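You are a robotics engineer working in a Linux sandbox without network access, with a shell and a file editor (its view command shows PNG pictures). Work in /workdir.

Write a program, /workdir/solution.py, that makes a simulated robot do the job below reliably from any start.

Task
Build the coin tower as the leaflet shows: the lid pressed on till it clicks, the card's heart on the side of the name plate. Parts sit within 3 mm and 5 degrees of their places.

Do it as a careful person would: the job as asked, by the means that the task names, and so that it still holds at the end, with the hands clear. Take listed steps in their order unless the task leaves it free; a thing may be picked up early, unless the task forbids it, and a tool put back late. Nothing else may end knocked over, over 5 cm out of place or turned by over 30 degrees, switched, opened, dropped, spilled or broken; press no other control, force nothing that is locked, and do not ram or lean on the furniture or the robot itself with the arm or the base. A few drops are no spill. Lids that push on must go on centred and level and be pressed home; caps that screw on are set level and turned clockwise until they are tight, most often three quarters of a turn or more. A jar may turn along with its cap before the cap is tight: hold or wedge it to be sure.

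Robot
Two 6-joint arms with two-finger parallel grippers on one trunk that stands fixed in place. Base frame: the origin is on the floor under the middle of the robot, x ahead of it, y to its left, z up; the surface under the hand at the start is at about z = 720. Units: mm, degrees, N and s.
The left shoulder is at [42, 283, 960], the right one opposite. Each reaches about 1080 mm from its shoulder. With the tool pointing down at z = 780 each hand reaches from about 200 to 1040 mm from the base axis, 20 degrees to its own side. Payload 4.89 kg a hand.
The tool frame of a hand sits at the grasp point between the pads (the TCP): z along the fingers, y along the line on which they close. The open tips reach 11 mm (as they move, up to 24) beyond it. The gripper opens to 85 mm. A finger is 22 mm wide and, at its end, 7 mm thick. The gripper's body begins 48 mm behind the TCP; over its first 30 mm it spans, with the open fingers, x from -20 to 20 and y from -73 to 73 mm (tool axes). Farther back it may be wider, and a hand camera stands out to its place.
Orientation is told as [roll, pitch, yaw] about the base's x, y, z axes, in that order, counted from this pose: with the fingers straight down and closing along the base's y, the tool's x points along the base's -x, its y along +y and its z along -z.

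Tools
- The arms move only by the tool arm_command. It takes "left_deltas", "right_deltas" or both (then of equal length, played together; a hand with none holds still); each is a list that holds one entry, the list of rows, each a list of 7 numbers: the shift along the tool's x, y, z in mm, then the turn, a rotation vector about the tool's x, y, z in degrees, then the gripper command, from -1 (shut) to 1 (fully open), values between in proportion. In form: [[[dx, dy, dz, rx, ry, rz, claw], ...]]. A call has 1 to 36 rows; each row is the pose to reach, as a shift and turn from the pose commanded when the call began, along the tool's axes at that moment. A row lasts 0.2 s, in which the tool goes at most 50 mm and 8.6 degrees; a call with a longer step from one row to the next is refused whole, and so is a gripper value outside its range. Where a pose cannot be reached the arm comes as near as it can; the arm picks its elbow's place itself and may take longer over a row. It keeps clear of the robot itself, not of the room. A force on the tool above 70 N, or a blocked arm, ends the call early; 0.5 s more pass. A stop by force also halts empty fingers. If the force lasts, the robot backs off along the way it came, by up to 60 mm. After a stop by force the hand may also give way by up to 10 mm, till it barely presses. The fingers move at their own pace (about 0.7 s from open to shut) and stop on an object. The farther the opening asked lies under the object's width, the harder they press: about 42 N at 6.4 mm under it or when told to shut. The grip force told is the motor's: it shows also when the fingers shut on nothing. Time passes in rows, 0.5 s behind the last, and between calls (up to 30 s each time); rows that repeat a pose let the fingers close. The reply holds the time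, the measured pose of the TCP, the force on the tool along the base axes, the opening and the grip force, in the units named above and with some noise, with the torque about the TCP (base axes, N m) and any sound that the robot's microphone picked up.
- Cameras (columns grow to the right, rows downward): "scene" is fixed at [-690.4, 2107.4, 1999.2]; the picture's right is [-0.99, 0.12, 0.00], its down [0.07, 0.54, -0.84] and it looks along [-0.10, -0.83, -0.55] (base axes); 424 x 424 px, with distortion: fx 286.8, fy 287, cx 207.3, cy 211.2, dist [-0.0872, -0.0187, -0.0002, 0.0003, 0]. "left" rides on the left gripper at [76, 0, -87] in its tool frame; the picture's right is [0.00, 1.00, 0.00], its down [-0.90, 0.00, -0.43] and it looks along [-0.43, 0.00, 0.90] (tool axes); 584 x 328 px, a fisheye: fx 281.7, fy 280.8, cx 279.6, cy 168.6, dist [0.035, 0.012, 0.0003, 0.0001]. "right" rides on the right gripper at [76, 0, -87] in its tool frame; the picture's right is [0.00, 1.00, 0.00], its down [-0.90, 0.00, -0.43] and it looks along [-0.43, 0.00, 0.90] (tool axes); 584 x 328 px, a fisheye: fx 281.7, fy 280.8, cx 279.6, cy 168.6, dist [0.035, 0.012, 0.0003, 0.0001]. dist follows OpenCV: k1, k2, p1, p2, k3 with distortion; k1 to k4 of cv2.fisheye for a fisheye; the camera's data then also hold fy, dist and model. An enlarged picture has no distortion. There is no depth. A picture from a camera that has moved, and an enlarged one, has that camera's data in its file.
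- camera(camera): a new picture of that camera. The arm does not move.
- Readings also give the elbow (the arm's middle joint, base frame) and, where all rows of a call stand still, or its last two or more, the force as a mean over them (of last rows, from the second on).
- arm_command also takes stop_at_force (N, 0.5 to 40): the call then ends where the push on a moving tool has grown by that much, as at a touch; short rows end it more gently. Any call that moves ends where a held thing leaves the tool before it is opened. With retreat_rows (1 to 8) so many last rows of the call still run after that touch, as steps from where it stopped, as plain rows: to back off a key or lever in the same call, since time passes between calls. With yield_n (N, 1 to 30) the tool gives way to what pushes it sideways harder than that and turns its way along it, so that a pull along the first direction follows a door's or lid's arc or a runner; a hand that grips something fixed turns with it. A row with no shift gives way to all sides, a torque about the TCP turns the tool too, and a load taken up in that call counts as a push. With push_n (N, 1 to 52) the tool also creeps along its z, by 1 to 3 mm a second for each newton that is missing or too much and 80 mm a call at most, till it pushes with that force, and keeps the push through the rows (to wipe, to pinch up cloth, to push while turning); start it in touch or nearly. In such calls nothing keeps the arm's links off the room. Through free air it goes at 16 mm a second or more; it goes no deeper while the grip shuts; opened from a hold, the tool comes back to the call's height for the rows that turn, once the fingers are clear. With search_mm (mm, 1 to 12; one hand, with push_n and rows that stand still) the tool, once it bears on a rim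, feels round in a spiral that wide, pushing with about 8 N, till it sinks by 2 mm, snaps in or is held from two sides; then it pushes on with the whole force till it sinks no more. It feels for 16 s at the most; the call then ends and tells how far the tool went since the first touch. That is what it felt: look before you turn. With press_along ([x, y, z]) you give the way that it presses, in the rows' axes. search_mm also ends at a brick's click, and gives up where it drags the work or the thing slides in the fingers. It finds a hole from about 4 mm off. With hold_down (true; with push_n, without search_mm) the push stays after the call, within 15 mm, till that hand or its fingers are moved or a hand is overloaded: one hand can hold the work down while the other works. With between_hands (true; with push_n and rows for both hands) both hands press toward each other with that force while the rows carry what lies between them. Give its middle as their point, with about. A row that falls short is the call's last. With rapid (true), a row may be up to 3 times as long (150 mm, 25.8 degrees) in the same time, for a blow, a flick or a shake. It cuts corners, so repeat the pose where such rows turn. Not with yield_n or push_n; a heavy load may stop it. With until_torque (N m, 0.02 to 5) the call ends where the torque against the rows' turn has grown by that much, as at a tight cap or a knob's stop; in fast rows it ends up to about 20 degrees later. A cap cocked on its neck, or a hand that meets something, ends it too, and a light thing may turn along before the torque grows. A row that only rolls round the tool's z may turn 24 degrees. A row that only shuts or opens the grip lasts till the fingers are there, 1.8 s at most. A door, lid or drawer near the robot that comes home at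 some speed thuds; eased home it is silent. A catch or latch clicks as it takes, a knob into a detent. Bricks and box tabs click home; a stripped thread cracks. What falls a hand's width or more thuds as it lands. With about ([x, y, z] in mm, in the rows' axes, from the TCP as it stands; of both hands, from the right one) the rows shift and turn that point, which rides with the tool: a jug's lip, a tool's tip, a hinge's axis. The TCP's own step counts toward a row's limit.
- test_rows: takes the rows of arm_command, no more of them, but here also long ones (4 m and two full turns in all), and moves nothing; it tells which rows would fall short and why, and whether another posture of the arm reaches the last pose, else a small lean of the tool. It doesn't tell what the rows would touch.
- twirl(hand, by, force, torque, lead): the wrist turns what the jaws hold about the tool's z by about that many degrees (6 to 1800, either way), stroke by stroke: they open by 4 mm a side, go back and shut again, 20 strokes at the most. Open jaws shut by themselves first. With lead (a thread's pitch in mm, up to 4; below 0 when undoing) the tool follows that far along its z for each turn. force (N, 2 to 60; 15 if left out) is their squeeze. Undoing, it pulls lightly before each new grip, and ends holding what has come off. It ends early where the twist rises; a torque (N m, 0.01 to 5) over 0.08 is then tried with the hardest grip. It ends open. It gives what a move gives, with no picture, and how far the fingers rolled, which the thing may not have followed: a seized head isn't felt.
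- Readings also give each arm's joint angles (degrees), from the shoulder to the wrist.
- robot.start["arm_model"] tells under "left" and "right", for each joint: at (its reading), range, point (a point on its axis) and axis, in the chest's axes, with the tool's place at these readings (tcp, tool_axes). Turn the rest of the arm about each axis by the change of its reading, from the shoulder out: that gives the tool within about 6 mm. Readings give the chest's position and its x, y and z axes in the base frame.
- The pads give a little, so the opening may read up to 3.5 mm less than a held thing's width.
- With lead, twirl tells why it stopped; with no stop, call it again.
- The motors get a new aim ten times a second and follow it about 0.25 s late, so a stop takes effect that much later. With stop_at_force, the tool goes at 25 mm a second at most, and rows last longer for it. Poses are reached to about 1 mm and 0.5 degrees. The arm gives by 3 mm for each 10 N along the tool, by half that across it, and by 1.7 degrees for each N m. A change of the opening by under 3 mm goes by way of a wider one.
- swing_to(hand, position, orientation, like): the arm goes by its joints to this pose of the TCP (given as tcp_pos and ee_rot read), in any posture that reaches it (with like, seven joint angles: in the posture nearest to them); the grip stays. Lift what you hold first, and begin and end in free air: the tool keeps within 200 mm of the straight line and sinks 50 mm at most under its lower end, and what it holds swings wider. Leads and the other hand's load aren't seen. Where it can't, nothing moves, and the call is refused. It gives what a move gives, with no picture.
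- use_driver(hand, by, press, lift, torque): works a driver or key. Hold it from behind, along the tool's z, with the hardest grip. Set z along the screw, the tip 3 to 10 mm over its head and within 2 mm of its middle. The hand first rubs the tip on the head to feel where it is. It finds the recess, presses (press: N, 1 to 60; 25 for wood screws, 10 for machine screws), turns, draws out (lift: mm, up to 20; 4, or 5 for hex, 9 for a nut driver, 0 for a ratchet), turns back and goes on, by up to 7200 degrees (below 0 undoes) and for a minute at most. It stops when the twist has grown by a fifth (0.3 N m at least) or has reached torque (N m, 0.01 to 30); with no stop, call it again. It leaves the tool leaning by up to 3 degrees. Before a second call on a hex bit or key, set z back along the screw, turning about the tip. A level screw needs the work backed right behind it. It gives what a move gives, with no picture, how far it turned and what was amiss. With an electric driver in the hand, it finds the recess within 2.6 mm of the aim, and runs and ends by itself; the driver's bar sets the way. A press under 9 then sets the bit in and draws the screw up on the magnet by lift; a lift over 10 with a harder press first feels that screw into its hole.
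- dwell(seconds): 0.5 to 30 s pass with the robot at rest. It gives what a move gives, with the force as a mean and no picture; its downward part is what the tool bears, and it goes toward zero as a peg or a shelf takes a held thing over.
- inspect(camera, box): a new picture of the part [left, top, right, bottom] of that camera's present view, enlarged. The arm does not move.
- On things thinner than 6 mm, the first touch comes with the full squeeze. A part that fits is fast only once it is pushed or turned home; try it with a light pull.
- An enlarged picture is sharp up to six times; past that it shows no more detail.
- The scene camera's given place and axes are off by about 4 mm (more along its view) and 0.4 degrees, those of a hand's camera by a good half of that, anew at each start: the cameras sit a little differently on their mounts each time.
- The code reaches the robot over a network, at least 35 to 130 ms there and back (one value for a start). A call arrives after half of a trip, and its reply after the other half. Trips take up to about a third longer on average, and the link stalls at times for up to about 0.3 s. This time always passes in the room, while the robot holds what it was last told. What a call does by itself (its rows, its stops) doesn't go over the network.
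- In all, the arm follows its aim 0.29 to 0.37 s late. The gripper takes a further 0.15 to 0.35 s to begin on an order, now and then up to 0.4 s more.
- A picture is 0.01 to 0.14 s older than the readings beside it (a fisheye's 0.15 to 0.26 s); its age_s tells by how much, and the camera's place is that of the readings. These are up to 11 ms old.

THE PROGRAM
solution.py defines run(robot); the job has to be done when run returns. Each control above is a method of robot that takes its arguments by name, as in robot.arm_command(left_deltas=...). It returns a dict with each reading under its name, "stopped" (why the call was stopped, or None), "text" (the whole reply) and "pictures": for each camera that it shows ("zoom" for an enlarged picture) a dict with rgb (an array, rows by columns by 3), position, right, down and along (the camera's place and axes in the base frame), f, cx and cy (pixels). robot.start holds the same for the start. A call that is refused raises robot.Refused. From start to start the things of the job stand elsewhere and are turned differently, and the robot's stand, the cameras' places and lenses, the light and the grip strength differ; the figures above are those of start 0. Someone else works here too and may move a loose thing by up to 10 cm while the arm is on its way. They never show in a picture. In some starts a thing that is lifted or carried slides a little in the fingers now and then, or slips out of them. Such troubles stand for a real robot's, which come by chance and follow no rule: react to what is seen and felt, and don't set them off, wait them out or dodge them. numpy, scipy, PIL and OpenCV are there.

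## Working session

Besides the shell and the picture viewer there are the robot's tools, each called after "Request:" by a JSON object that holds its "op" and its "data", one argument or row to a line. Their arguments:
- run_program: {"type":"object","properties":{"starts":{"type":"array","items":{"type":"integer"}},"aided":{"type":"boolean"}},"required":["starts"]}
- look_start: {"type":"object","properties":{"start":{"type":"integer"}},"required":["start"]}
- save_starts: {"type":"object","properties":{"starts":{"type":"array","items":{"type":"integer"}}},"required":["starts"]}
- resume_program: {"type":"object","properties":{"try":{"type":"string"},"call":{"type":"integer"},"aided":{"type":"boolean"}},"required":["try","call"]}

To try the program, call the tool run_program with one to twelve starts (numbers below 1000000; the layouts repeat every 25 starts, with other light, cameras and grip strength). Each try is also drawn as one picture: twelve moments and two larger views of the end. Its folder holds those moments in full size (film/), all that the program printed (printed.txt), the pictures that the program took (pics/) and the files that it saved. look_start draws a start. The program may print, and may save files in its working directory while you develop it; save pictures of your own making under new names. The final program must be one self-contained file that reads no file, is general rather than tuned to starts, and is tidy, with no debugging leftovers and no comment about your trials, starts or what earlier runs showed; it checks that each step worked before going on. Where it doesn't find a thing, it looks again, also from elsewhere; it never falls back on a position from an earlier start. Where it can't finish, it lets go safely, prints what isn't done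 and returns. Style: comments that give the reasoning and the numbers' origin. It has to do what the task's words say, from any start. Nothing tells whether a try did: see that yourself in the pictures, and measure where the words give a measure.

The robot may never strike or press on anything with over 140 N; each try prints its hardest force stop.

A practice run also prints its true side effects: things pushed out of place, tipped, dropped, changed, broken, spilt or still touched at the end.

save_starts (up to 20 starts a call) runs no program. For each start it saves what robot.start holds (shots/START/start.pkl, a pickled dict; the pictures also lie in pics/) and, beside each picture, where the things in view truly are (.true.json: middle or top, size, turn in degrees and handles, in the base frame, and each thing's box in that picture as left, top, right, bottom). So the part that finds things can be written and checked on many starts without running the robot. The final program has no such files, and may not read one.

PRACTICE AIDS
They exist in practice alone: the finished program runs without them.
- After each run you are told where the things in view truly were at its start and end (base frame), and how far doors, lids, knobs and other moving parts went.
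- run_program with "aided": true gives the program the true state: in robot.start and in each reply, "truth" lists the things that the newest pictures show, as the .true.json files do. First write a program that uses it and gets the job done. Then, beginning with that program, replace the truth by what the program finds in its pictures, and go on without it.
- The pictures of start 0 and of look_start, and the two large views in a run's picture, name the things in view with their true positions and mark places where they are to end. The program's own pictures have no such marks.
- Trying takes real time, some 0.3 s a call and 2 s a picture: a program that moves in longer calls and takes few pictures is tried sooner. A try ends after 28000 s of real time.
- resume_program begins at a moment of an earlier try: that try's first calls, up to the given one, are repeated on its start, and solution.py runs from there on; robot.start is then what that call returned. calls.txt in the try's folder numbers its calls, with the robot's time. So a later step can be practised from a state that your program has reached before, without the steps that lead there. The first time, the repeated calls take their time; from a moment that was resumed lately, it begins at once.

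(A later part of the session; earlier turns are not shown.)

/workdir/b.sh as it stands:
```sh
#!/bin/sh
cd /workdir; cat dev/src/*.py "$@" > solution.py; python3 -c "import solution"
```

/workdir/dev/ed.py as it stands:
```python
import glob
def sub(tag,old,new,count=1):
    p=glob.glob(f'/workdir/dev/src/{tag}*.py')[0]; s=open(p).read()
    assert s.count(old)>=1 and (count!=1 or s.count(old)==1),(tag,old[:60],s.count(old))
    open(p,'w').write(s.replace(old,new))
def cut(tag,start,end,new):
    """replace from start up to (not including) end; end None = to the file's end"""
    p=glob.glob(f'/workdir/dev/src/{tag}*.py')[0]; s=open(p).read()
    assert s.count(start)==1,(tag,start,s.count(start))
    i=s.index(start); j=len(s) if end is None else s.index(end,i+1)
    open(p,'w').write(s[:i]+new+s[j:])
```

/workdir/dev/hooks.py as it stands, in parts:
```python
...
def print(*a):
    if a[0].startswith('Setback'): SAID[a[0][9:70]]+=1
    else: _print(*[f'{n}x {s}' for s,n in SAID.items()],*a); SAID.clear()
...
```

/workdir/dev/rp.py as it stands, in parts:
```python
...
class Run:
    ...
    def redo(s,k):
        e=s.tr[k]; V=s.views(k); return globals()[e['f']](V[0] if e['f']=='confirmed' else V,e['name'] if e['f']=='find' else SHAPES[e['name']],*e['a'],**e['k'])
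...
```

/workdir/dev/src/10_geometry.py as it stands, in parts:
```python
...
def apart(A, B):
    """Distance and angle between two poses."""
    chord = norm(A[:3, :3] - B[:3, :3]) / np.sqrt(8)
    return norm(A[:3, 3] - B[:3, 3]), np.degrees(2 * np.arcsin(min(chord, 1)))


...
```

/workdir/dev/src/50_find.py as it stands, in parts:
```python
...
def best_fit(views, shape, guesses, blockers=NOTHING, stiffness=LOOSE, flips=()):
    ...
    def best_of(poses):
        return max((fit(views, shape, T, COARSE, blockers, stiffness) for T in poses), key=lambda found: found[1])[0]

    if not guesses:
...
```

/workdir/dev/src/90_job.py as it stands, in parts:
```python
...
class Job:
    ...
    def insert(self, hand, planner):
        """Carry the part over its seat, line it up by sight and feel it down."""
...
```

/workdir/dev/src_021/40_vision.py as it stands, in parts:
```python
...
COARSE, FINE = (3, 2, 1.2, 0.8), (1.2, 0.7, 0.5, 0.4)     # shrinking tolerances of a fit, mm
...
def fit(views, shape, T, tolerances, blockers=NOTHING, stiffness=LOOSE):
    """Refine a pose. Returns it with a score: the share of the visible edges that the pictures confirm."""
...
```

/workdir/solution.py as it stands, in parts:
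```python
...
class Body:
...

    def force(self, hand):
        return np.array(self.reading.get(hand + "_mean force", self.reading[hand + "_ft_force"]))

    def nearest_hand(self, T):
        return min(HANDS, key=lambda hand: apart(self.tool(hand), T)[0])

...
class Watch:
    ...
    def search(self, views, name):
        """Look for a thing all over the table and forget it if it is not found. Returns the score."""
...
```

View /tmp/o.png

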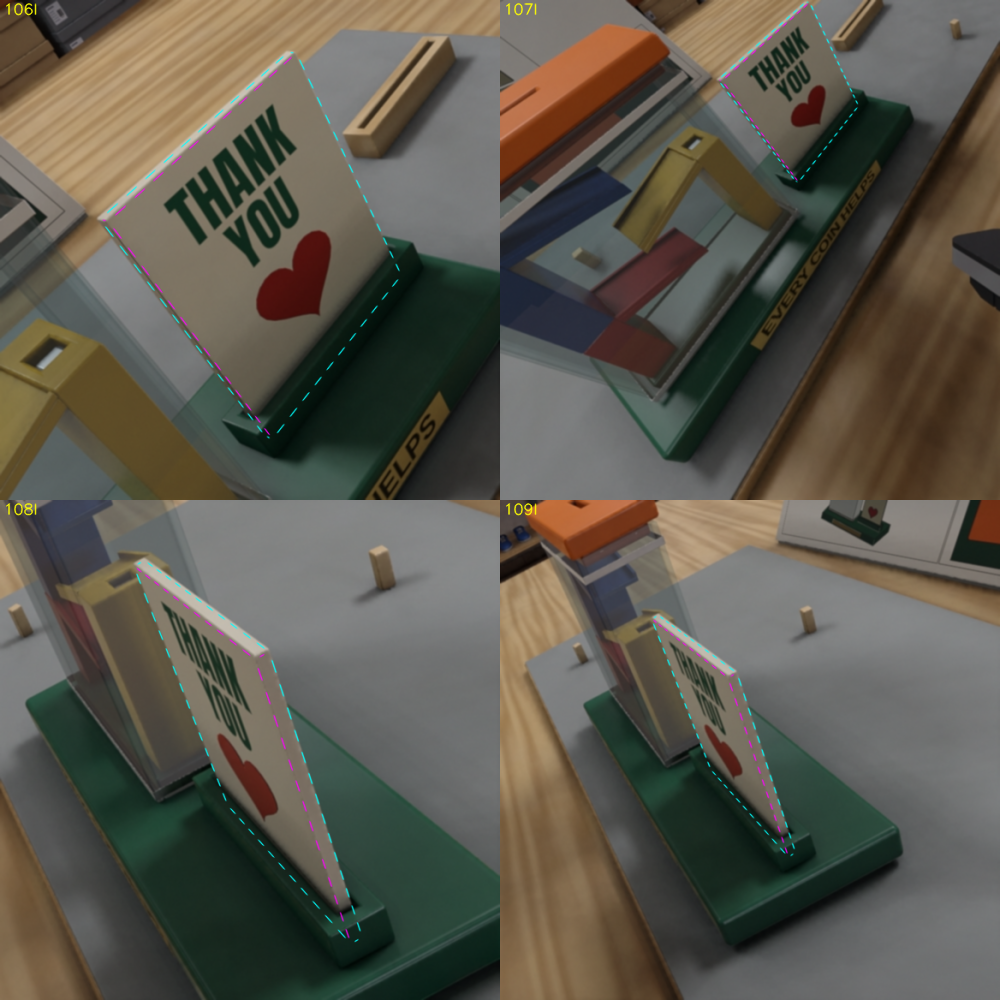

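```bash
cd /workdir; cat > /tmp/e7.py <<'EOF'
import sys; sys.path.insert(0,'/workdir/dev')
from ed import *
sub('50','''        return max((fit(views, shape, T, COARSE, blockers, stiffness) for T in poses), key=lambda found: found[1])[0]
''','''        # Strong edges nearby can draw a good guess away while the tolerance is wide, so it is also tried without that.
        fits = [fit(views, shape, T, COARSE[first:], blockers, stiffness) for T in poses for first in (0, 2)]
        return max(fits, key=lambda found: found[1])[0]
''')
EOF
python3 /tmp/e7.py; cat > dev/bfit.py <<'EOF'
import sys,os; os.environ['OMP_NUM_THREADS']='1'; os.environ['OPENBLAS_NUM_THREADS']='1'
sys.path.insert(0,'/workdir/dev')
from rp import *
import multiprocessing as mp
cv2.setNumThreads(1)
def one(n):
    r=Run(n); out=[]
    for k,e in enumerate(r.tr):
        if e['f']=='best_fit' and e['by'] in('in_place','measure_held','measure_tower'):
            T,s=r.redo(k); d=apart(T,e['r'][0]); out.append((n,k,e['by'],e['name'],round(e['r'][1],2),round(s,2),round(d[0],1),round(d[1],1)))
    return out
if __name__=='__main__':
    with mp.Pool(2) as p: R=sum(p.map(one,[d.split('/')[-1] for d in sorted(glob.glob(f'/workdir/runs/{sys.argv[1]}_start*'))],1),[])
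    for x in R:
        if x[6]>0.5 or 0.7<x[7]<170 or abs(x[4]-x[5])>0.03: print(*x)
    print(len(R))
EOF
time timeout 570 python3 dev/bfit.py 023
```

```text
023_start201 88 measure_tower case 0.62 0.68 1.4 1.4
023_start202 89 in_place card 0.62 0.86 2.5 2.8
023_start204 88 in_place card 0.59 0.91 9.4 5.5
023_start207 88 in_place card 0.63 0.91 8.2 4.7
023_start207 93 in_place card 0.63 0.94 9.0 5.2
023_start207 100 in_place card 0.63 0.93 9.5 5.5
023_start207 105 in_place card 0.62 0.93 9.0 5.2
023_start207 112 in_place card 0.6 0.92 10.1 6.0
323
real	4m20.197s
user	8m20.265s
sys	0m2.375s
```

```bash
cd /workdir; awk 'length>120{print FILENAME": "FNR": "length}' dev/src/*.py; ./b.sh dev/hooks.py; df -h /workdir | tail -1
```

```text
/dev/vda        252G  6.5G   75G   9% /
```

Request:
{"op": "run_program", "data": {
  "starts": [212,213,214,215,216,217,218,219,220,221,222,223]
}}

```text
start 212: the program ran to its end; ended at 829 s after 264 calls; force stops 0; side effects: none; picture: runs/024_start212/film.png
truly, at the start (base frame, mm): red coin ramp middle [558.0, 245.0, 754.0], turned 169.0 degrees; yellow coin ramp middle [506.0, -168.0, 757.0], turned -76.0 degrees; blue coin ramp middle [763.0, 112.0, 762.0], turned -173.0 degrees; clear case middle [734.0, 353.0, 799.0], turned -147.0 degrees; heart card middle [700.0, -145.0, 782.0], turned -84.0 degrees; slotted lid middle [755.0, -1.0, 741.0], turned -111.0 degrees; coin tower base middle [605.0, 90.0, 798.0], turned -90.0 degrees; grey job board middle [670.0, 90.0, 736.0], turned -90.0 degrees; coin tower leaflet middle [930.0, 181.0, 853.0], turned -86.0 degrees
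truly, at the end (base frame, mm): red coin ramp middle [605.0, 162.0, 784.0], turned -90.0 degrees; yellow coin ramp middle [605.0, 118.0, 799.0], turned 90.0 degrees; blue coin ramp middle [605.0, 161.0, 837.0], turned -90.0 degrees; clear case middle [605.0, 139.0, 821.0], turned 90.0 degrees; heart card middle [605.0, 24.0, 804.0], turned -90.0 degrees; slotted lid middle [605.0, 139.0, 892.0], turned 91.0 degrees
truly, parts that move: brown mailer right outer wall turns from 90 (shut) to 0 (open) degrees: -0 at the start, -0 to -0 on the way, -0 at the end; brown mailer front wall turns from 90 (shut) to 0 (open) degrees: 0 at the start, 0 to 0 on the way, 0 at the end
The coin tower is built.
red yel blu cas lid car cpu 99

start 213: the program ran to its end; ended at 771 s after 251 calls; force stops 0; side effects: none; picture: runs/024_start213/film.png
truly, at the start (base frame, mm): red coin ramp middle [681.0, 211.0, 754.0], turned 77.0 degrees; yellow coin ramp middle [649.0, -337.0, 769.0], turned 70.0 degrees; blue coin ramp middle [479.0, 226.0, 762.0], turned -18.0 degrees; clear case middle [379.0, -26.0, 787.0], turned 111.0 degrees; heart card middle [600.0, -295.0, 782.0], turned -84.0 degrees; slotted lid middle [626.0, -101.0, 741.0], turned -84.0 degrees; coin tower base middle [505.0, -60.0, 798.0], turned -90.0 degrees; grey job board middle [570.0, -60.0, 736.0], turned -90.0 degrees; coin tower leaflet middle [831.0, -63.0, 853.0], turned -92.0 degrees
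truly, at the end (base frame, mm): red coin ramp middle [504.0, 12.0, 784.0], turned -90.0 degrees; yellow coin ramp middle [504.0, -32.0, 799.0], turned 89.0 degrees; blue coin ramp middle [504.0, 12.0, 837.0], turned -91.0 degrees; clear case middle [504.0, -10.0, 821.0], turned 90.0 degrees; heart card middle [503.0, -126.0, 804.0], turned -90.0 degrees; slotted lid middle [504.0, -10.0, 893.0], turned 90.0 degrees
truly, parts that move: brown mailer left lid wing turns from 90 (shut) to 0 (open) degrees: 0 at the start, 0 to 0 on the way, 0 at the end; brown mailer front wall turns from 90 (shut) to 0 (open) degrees: 0 at the start, 0 to 0 on the way, 0 at the end; brown mailer left outer wall turns from 90 (shut) to 0 (open) degrees: -0 at the start, -0 to -0 on the way, -0 at the end; brown mailer left inner wall turns from 90 (shut) to 0 (open) degrees: 0 at the start, 0 to 0 on the way, 0 at the end
The coin tower is built.
red yel blu cas lid 11.3 car cpu 90

start 214: the program ran to its end; ended at 926 s after 292 calls; force stops 0; side effects: none; picture: runs/024_start214/film.png
truly, at the start (base frame, mm): red coin ramp middle [659.0, 152.0, 754.0], turned -146.0 degrees; yellow coin ramp middle [836.0, -334.0, 769.0], turned -88.0 degrees; blue coin ramp middle [812.0, -1.0, 762.0], turned 10.0 degrees; clear case middle [469.0, 14.0, 742.0], turned -121.0 degrees; heart card middle [750.0, -295.0, 782.0], turned -84.0 degrees; slotted lid middle [774.0, -173.0, 741.0], turned -124.0 degrees; coin tower base middle [655.0, -60.0, 798.0], turned -90.0 degrees; grey job board middle [720.0, -60.0, 736.0], turned -90.0 degrees
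truly, at the end (base frame, mm): red coin ramp middle [655.0, 12.0, 784.0], turned -90.0 degrees; yellow coin ramp middle [655.0, -32.0, 799.0], turned 90.0 degrees; blue coin ramp middle [655.0, 12.0, 837.0], turned -90.0 degrees; clear case middle [655.0, -10.0, 821.0], turned -90.0 degrees; heart card middle [655.0, -125.0, 804.0], turned -90.0 degrees; slotted lid middle [655.0, -10.0, 892.0], turned 90.0 degrees
truly, parts that move: brown mailer right inner wall turns from 90 (shut) to 0 (open) degrees: 0 at the start, 0 to 0 on the way, 0 at the end; brown mailer right outer wall turns from 90 (shut) to 0 (open) degrees: -0 at the start, -0 to -0 on the way, -0 at the end; brown mailer front wall turns from 90 (shut) to 0 (open) degrees: 0 at the start, 0 to 0 on the way, 0 at the end; brown mailer back wall turns from 90 (shut) to 0 (open) degrees: -0 at the start, -0 to -0 on the way, -0 at the end; brown mailer lid turns from 90 (shut) to 0 (open) degrees: -0 at the start, -0 to -0 on the way, -0 at the end; brown mailer left lid wing turns from 90 (shut) to 0 (open) degrees: 0 at the start, 0 to 0 on the way, 0 at the end
1x the case slipped out of the fingers. The coin tower is built.
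red yel 2.8 blu pass pass cas lid 12.7 car cpu 107

start 215: the program ran to its end; ended at 1188 s after 379 calls; force stops 0; side effects: none; picture: runs/024_start215/film.png
truly, at the start (base frame, mm): red coin ramp middle [527.0, 117.0, 754.0], turned -162.0 degrees; yellow coin ramp middle [427.0, -243.0, 750.0], turned 115.0 degrees; blue coin ramp middle [687.0, 100.0, 762.0], turned -19.0 degrees; clear case middle [399.0, 213.0, 742.0], turned -89.0 degrees; heart card middle [650.0, -295.0, 782.0], turned -84.0 degrees; slotted lid middle [672.0, -169.0, 741.0], turned 96.0 degrees; coin tower base middle [555.0, -60.0, 798.0], turned -90.0 degrees; grey job board middle [620.0, -60.0, 736.0], turned -90.0 degrees; coin tower leaflet middle [888.0, 45.0, 853.0], turned -92.0 degrees
truly, at the end (base frame, mm): red coin ramp middle [556.0, 11.0, 784.0], turned -89.0 degrees; yellow coin ramp middle [556.0, -33.0, 799.0], turned 91.0 degrees; blue coin ramp middle [556.0, 11.0, 837.0], turned -89.0 degrees; clear case middle [556.0, -11.0, 821.0], turned -89.0 degrees; heart card middle [559.0, -127.0, 804.0], turned -89.0 degrees; slotted lid middle [556.0, -11.0, 893.0], turned -89.0 degrees
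1x the red slipped out of the fingers. 1x the yellow slipped out of the fingers. The coin tower is built.
pass red pass pass yel blu pass 4.8 cas lid car[1.0 2.1] cpu 129

start 216: the program ran to its end; ended at 852 s after 268 calls; force stops 0; side effects: none; picture: runs/024_start216/film.png
truly, at the start (base frame, mm): red coin ramp middle [537.0, 33.0, 735.0], turned 78.0 degrees; yellow coin ramp middle [701.0, -295.0, 769.0], turned -107.0 degrees; blue coin ramp middle [572.0, 294.0, 762.0], turned 144.0 degrees; clear case middle [676.0, 270.0, 799.0], turned -56.0 degrees; heart card middle [750.0, -245.0, 782.0], turned -84.0 degrees; slotted lid middle [535.0, -170.0, 732.0], turned 63.0 degrees; coin tower base middle [655.0, -10.0, 798.0], turned -90.0 degrees; grey job board middle [720.0, -10.0, 736.0], turned -90.0 degrees
truly, at the end (base frame, mm): red coin ramp middle [655.0, 62.0, 784.0], turned -90.0 degrees; yellow coin ramp middle [655.0, 18.0, 799.0], turned 90.0 degrees; blue coin ramp middle [655.0, 61.0, 837.0], turned -90.0 degrees; clear case middle [655.0, 40.0, 821.0], turned -90.0 degrees; heart card middle [655.0, -76.0, 804.0], turned -90.0 degrees; slotted lid middle [655.0, 40.0, 893.0], turned -91.0 degrees
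truly, parts that move: brown mailer left inner wall turns from 90 (shut) to 0 (open) degrees: 0 at the start, 0 to 0 on the way, 0 at the end
The coin tower is built.
pass red yel blu cas lid car cpu 96

start 217: the program ran to its end; ended at 1001 s after 322 calls; force stops 0; side effects: none; picture: runs/024_start217/film.png
truly, at the start (base frame, mm): red coin ramp middle [801.0, 257.0, 754.0], turned 58.0 degrees; yellow coin ramp middle [701.0, -254.0, 769.0], turned 26.0 degrees; blue coin ramp middle [790.0, 106.0, 762.0], turned -86.0 degrees; clear case middle [527.0, 260.0, 742.0], turned -78.0 degrees; heart card middle [800.0, -195.0, 782.0], turned -84.0 degrees; slotted lid middle [822.0, -58.0, 741.0], turned -138.0 degrees; coin tower base middle [705.0, 40.0, 798.0], turned -90.0 degrees; grey job board middle [770.0, 40.0, 736.0], turned -90.0 degrees
truly, at the end (base frame, mm): red coin ramp middle [705.0, 112.0, 784.0], turned -90.0 degrees; yellow coin ramp middle [704.0, 69.0, 799.0], turned 89.0 degrees; blue coin ramp middle [705.0, 112.0, 837.0], turned -91.0 degrees; clear case middle [705.0, 90.0, 821.0], turned -91.0 degrees; heart card middle [704.0, -26.0, 804.0], turned -90.0 degrees; slotted lid middle [705.0, 90.0, 893.0], turned 89.0 degrees
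truly, parts that move: brown mailer right outer wall turns from 90 (shut) to 0 (open) degrees: -0 at the start, -0 to -0 on the way, -0 at the end; brown mailer back wall turns from 90 (shut) to 0 (open) degrees: -0 at the start, -0 to -0 on the way, -0 at the end; brown mailer lid turns from 90 (shut) to 0 (open) degrees: -0 at the start, -0 to -0 on the way, -0 at the end; brown mailer tuck flap turns from 90 (shut) to 0 (open) degrees: -0 at the start, -0 to -0 on the way, -0 at the end; brown mailer front wall turns from 90 (shut) to 0 (open) degrees: 0 at the start, 0 to 0 on the way, 0 at the end; brown mailer left inner wall turns from 90 (shut) to 0 (open) degrees: 0 at the start, 0 to 0 on the way, 0 at the end
1x the red slipped out of the fingers. The coin tower is built.
pass 100.4 red yel blu pass pass cas lid car cpu 108

start 218: the program ran to its end; ended at 1129 s after 362 calls; force stops 0; side effects: none; picture: runs/024_start218/film.png
truly, at the start (base frame, mm): red coin ramp middle [486.0, 364.0, 735.0], turned 93.0 degrees; yellow coin ramp middle [600.0, -114.0, 769.0], turned -68.0 degrees; blue coin ramp middle [716.0, 289.0, 762.0], turned 122.0 degrees; clear case middle [414.0, 125.0, 742.0], turned -113.0 degrees; heart card middle [700.0, -145.0, 782.0], turned -84.0 degrees; slotted lid middle [738.0, 99.0, 741.0], turned 103.0 degrees; coin tower base middle [605.0, 90.0, 798.0], turned -90.0 degrees; grey job board middle [670.0, 90.0, 736.0], turned -90.0 degrees
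truly, at the end (base frame, mm): red coin ramp middle [606.0, 161.0, 784.0], turned -89.0 degrees; yellow coin ramp middle [605.0, 118.0, 799.0], turned 90.0 degrees; blue coin ramp middle [606.0, 162.0, 837.0], turned -90.0 degrees; clear case middle [606.0, 140.0, 821.0], turned 90.0 degrees; heart card middle [606.0, 24.0, 804.0], turned -90.0 degrees; slotted lid middle [606.0, 140.0, 892.0], turned -90.0 degrees
truly, parts that move: brown mailer front wall turns from 90 (shut) to 0 (open) degrees: 0 at the start, 0 to 0 on the way, 0 at the end; brown mailer back wall turns from 90 (shut) to 0 (open) degrees: -0 at the start, -0 to -0 on the way, -0 at the end; brown mailer lid turns from 90 (shut) to 0 (open) degrees: -0 at the start, -0 to -0 on the way, -0 at the end; brown mailer tuck flap turns from 90 (shut) to 0 (open) degrees: -0 at the start, -0 to -0 on the way, -0 at the end; brown mailer left outer wall turns from 90 (shut) to 0 (open) degrees: -0 at the start, -0 to -0 on the way, -0 at the end; brown mailer left lid wing turns from 90 (shut) to 0 (open) degrees: 0 at the start, 0 to 0 on the way, 0 at the end
1x the case has moved. 2x the lid slipped out of the fingers. The coin tower is built.
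pass red yel blu pass cas lid 11.5 car cpu 117

start 219: the program ran to its end; ended at 749 s after 258 calls; force stops 0; side effects: none; picture: runs/024_start219/film.png
truly, at the start (base frame, mm): red coin ramp middle [473.0, 264.0, 754.0], turned -78.0 degrees; yellow coin ramp middle [617.0, 105.0, 769.0], turned -55.0 degrees; blue coin ramp middle [515.0, 382.0, 762.0], turned -74.0 degrees; clear case middle [660.0, 306.0, 799.0], turned 70.0 degrees; heart card middle [600.0, -145.0, 782.0], turned -84.0 degrees; slotted lid middle [444.0, -229.0, 739.0], turned 20.0 degrees; coin tower base middle [505.0, 90.0, 798.0], turned -90.0 degrees; grey job board middle [570.0, 90.0, 736.0], turned -90.0 degrees; coin tower leaflet middle [844.0, 16.0, 853.0], turned -94.0 degrees
truly, at the end (base frame, mm): red coin ramp middle [505.0, 161.0, 784.0], turned -90.0 degrees; yellow coin ramp middle [505.0, 118.0, 799.0], turned 90.0 degrees; blue coin ramp middle [505.0, 161.0, 837.0], turned -89.0 degrees; clear case middle [505.0, 140.0, 821.0], turned 90.0 degrees; heart card middle [505.0, 24.0, 804.0], turned -90.0 degrees; slotted lid middle [506.0, 140.0, 893.0], turned -90.0 degrees
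truly, parts that move: brown mailer front wall turns from 90 (shut) to 0 (open) degrees: 0 at the start, 0 to 0 on the way, 0 at the end; brown mailer left outer wall turns from 90 (shut) to 0 (open) degrees: -0 at the start, -0 to -0 on the way, -0 at the end; brown mailer left inner wall turns from 90 (shut) to 0 (open) degrees: 0 at the start, 0 to 0 on the way, 0 at the end
The coin tower is built.
red yel blu cas lid 12.0 car cpu 93

start 220: the program ran to its end; ended at 841 s after 271 calls; force stops 0; side effects: none; picture: runs/024_start220/film.png
truly, at the start (base frame, mm): red coin ramp middle [536.0, 351.0, 754.0], turned -99.0 degrees; yellow coin ramp middle [528.0, -81.0, 769.0], turned -85.0 degrees; blue coin ramp middle [422.0, 40.0, 750.0], turned -170.0 degrees; clear case middle [443.0, 262.0, 787.0], turned 82.0 degrees; heart card middle [650.0, -145.0, 782.0], turned -84.0 degrees; slotted lid middle [682.0, -29.0, 741.0], turned -108.0 degrees; coin tower base middle [555.0, 90.0, 798.0], turned -90.0 degrees; grey job board middle [620.0, 90.0, 736.0], turned -90.0 degrees; coin tower leaflet middle [888.0, 127.0, 853.0], turned -91.0 degrees
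truly, at the end (base frame, mm): red coin ramp middle [555.0, 162.0, 784.0], turned -90.0 degrees; yellow coin ramp middle [555.0, 118.0, 799.0], turned 90.0 degrees; blue coin ramp middle [555.0, 162.0, 837.0], turned -90.0 degrees; clear case middle [555.0, 140.0, 821.0], turned -90.0 degrees; heart card middle [557.0, 24.0, 804.0], turned -90.0 degrees; slotted lid middle [555.0, 140.0, 893.0], turned -90.0 degrees
truly, parts that move: brown mailer front wall turns from 90 (shut) to 0 (open) degrees: 0 at the start, 0 to 0 on the way, 0 at the end; brown mailer left inner wall turns from 90 (shut) to 0 (open) degrees: 0 at the start, 0 to 0 on the way, 0 at the end
The coin tower is built.
100.6 red yel blu cas lid car[1.5 2.8] cpu 104

start 221: the program ran to its end; ended at 773 s after 255 calls; force stops 0; side effects: none; picture: runs/024_start221/film.png
truly, at the start (base frame, mm): red coin ramp middle [675.0, 245.0, 754.0], turned 29.0 degrees; yellow coin ramp middle [511.0, -97.0, 757.0], turned 149.0 degrees; blue coin ramp middle [701.0, 167.0, 762.0], turned -85.0 degrees; clear case middle [792.0, 238.0, 799.0], turned 66.0 degrees; heart card middle [750.0, -295.0, 782.0], turned -84.0 degrees; slotted lid middle [793.0, -120.0, 741.0], turned -112.0 degrees; coin tower base middle [655.0, -60.0, 798.0], turned -90.0 degrees; grey job board middle [720.0, -60.0, 736.0], turned -90.0 degrees
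truly, at the end (base frame, mm): red coin ramp middle [655.0, 12.0, 784.0], turned -90.0 degrees; yellow coin ramp middle [655.0, -32.0, 799.0], turned 90.0 degrees; blue coin ramp middle [655.0, 12.0, 837.0], turned -90.0 degrees; clear case middle [655.0, -10.0, 821.0], turned -90.0 degrees; heart card middle [655.0, -126.0, 804.0], turned -90.0 degrees; slotted lid middle [655.0, -10.0, 892.0], turned -90.0 degrees
truly, parts that move: brown mailer back wall turns from 90 (shut) to 0 (open) degrees: -0 at the start, -0 to -0 on the way, -0 at the end; brown mailer front wall turns from 90 (shut) to 0 (open) degrees: 0 at the start, 0 to 0 on the way, 0 at the end; brown mailer lid turns from 90 (shut) to 0 (open) degrees: -0 at the start, -0 to -0 on the way, -0 at the end; brown mailer tuck flap turns from 90 (shut) to 0 (open) degrees: -0 at the start, -0 to -0 on the way, -0 at the end; brown mailer left outer wall turns from 90 (shut) to 0 (open) degrees: -0 at the start, -0 to -0 on the way, -0 at the end; brown mailer left inner wall turns from 90 (shut) to 0 (open) degrees: 0 at the start, 0 to 0 on the way, 0 at the end
The coin tower is built.
red yel blu 2.0 cas lid 12.3 car cpu 90

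start 222: the program ran to its end; ended at 820 s after 262 calls; force stops 0; side effects: none; picture: runs/024_start222/film.png
truly, at the start (base frame, mm): red coin ramp middle [565.0, 245.0, 742.0], turned 171.0 degrees; yellow coin ramp middle [677.0, -219.0, 769.0], turned -174.0 degrees; blue coin ramp middle [563.0, 31.0, 750.0], turned -153.0 degrees; clear case middle [843.0, 185.0, 799.0], turned 130.0 degrees; heart card middle [800.0, -145.0, 782.0], turned -84.0 degrees; slotted lid middle [826.0, -30.0, 741.0], turned 52.0 degrees; coin tower base middle [705.0, 90.0, 798.0], turned -90.0 degrees
truly, at the end (base frame, mm): red coin ramp middle [705.0, 161.0, 784.0], turned -90.0 degrees; yellow coin ramp middle [705.0, 117.0, 799.0], turned 90.0 degrees; blue coin ramp middle [705.0, 161.0, 837.0], turned -90.0 degrees; clear case middle [705.0, 140.0, 821.0], turned 90.0 degrees; heart card middle [704.0, 24.0, 804.0], turned -90.0 degrees; slotted lid middle [705.0, 139.0, 893.0], turned -90.0 degrees
truly, parts that move: brown mailer right inner wall turns from 90 (shut) to 0 (open) degrees: 0 at the start, 0 to 0 on the way, 0 at the end; brown mailer right outer wall turns from 90 (shut) to 0 (open) degrees: -0 at the start, -0 to -0 on the way, -0 at the end; brown mailer front wall turns from 90 (shut) to 0 (open) degrees: 0 at the start, 0 to 0 on the way, 0 at the end; brown mailer back wall turns from 90 (shut) to 0 (open) degrees: -0 at the start, -0 to -0 on the way, -0 at the end; brown mailer lid turns from 90 (shut) to 0 (open) degrees: -0 at the start, -0 to -0 on the way, -0 at the end
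The coin tower is built.
red yel blu cas lid car[0.5 1.6] cpu 94

start 223: the program ran to its end; ended at 788 s after 256 calls; force stops 0; side effects: none; picture: runs/024_start223/film.png
truly, at the start (base frame, mm): red coin ramp middle [877.0, 241.0, 754.0], turned 95.0 degrees; yellow coin ramp middle [564.0, -162.0, 757.0], turned 161.0 degrees; blue coin ramp middle [589.0, 23.0, 750.0], turned -95.0 degrees; clear case middle [820.0, 111.0, 799.0], turned -170.0 degrees; heart card middle [800.0, -295.0, 782.0], turned -84.0 degrees; slotted lid middle [841.0, -126.0, 741.0], turned 39.0 degrees; coin tower base middle [705.0, -60.0, 798.0], turned -90.0 degrees
truly, at the end (base frame, mm): red coin ramp middle [705.0, 12.0, 784.0], turned -90.0 degrees; yellow coin ramp middle [705.0, -32.0, 799.0], turned 90.0 degrees; blue coin ramp middle [705.0, 12.0, 837.0], turned -90.0 degrees; clear case middle [705.0, -10.0, 821.0], turned 90.0 degrees; heart card middle [705.0, -126.0, 804.0], turned -90.0 degrees; slotted lid middle [705.0, -11.0, 893.0], turned -90.0 degrees
The coin tower is built.
100.2 red yel blu cas lid car cpu 93
```

```bash
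cd /workdir; ./b.sh; cat > /tmp/u.py <<'EOF'
import ast,re,collections
s=open('/workdir/solution.py').read(); t=ast.parse(s)
loads=collections.Counter()
for n in ast.walk(t):
    if isinstance(n,ast.Name) and isinstance(n.ctx,ast.Load): loads[n.id]+=1
    if isinstance(n,ast.Attribute) and isinstance(n.ctx,ast.Load): loads['.'+n.attr]+=1
for n in t.body:
    if isinstance(n,(ast.FunctionDef,ast.ClassDef)) and not loads[n.name]: print('unused',n.name)
    if isinstance(n,ast.Assign):
        for m in ast.walk(n):
            if isinstance(m,ast.Name) and isinstance(m.ctx,ast.Store) and not loads[m.id]: print('unused const',m.id)
    if isinstance(n,ast.ClassDef):
        for m in n.body:
            if isinstance(m,ast.FunctionDef) and not m.name.startswith('__') and not loads['.'+m.name]: print('unused method',n.name,m.name)
for n in ast.walk(t):
    if isinstance(n,ast.Attribute) and isinstance(n.ctx,ast.Store) and not loads['.'+n.attr]: print('unused attr',n.attr)
    if isinstance(n,ast.FunctionDef):
        L={m.id for m in ast.walk(n) if isinstance(m,ast.Name) and isinstance(m.ctx,ast.Load)}
        for a in [x.arg for x in n.args.args]+[m.id for m in ast.walk(n) if isinstance(m,ast.Name) and isinstance(m.ctx,ast.Store)]:
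            if a not in L and a not in('_','self'): print('unused local',n.name,a)
print([ (i+1,l.strip()[:90]) for i,l in enumerate(s.split('\n')) if re.search(r'\b(trial|runs?|starts?|tries|earlier|debug|open\()\b',l) and ('#' in l or '"""' in l)])
print(len(s.split('\n')),'lines')
EOF
python3 /tmp/u.py; grep -l thud runs/02[34]_*/log.txt; grep -h "heard" runs/02[34]_*/log.txt | sed 's/.*heard/heard/' | cut -c1-60 | sort | uniq -c
```

```text
unused method Body force
[(285, 'TABLE_GUESS = 720                                     # as the task gives it; measured at '), (318, '# Link lengths as they follow from the joint points of robot.start["arm_model"].'), (358, '"""Closed-form kinematics of one arm, elbow up and wrist ahead as at the start."""'), (981, "# A row's turn is told from the call's start, so a call must stay under half a turn."), (1026, 'slack = min(arm.slack(start), 0) - 4          # so that a hand at the edge of its reach ca')]
1739 lines
runs/023_start205/log.txt
runs/024_start217/log.txt
     24 heard: snap
      2 heard: thud
```

```bash
cd /workdir; python3 - <<'EOF'
import sys; sys.path.insert(0,'/workdir/dev')
from ed import *
cut('60','    def force(self, hand):','    def nearest_hand','')
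open('/workdir/dev/hooks.py','a').write('\nBody.force=lambda self,hand:np.array(self.reading.get(hand+"_mean force",self.reading[hand+"_ft_force"]))\n')
EOF
./b.sh; python3 /tmp/u.py | grep unused; awk 'length>120' solution.py | wc -l; tail -8 solution.py; grep -A1 thud runs/023_start205/log.txt runs/024_start217/log.txt | cut -c1-250; cp solution.py dev/final_candidate_1.py; md5sum solution.py
```

```text
0
                self.scene.tower.append(name)
        self.persist(self.finish)
        return [name for name in STEPS if name not in self.scene.tower]


def run(robot):
    missing = Job(robot).build()
    print(f"Not done: {', '.join(missing)} not fitted." if missing else "The coin tower is built.")
runs/023_start205/log.txt:216   go:follow l  w0.0 F[0.5 0.8 -0.9] row 23 (left hand): the held thing left the tool heard: thud
runs/023_start205/log.txt-216 SETBACK the red slipped out of the fingers send < send < follow < go < insert < install
--
runs/024_start217/log.txt:122   go:follow l  w0.2 F[0.5 0.7 -0.5] row 10 (left hand): the held thing left the tool heard: thud
runs/024_start217/log.txt-122 SETBACK the red slipped out of the fingers send < send < follow < go < insert < install
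c3f3fb6726eb62a91a2ced2a8f3d6d13  solution.py
```

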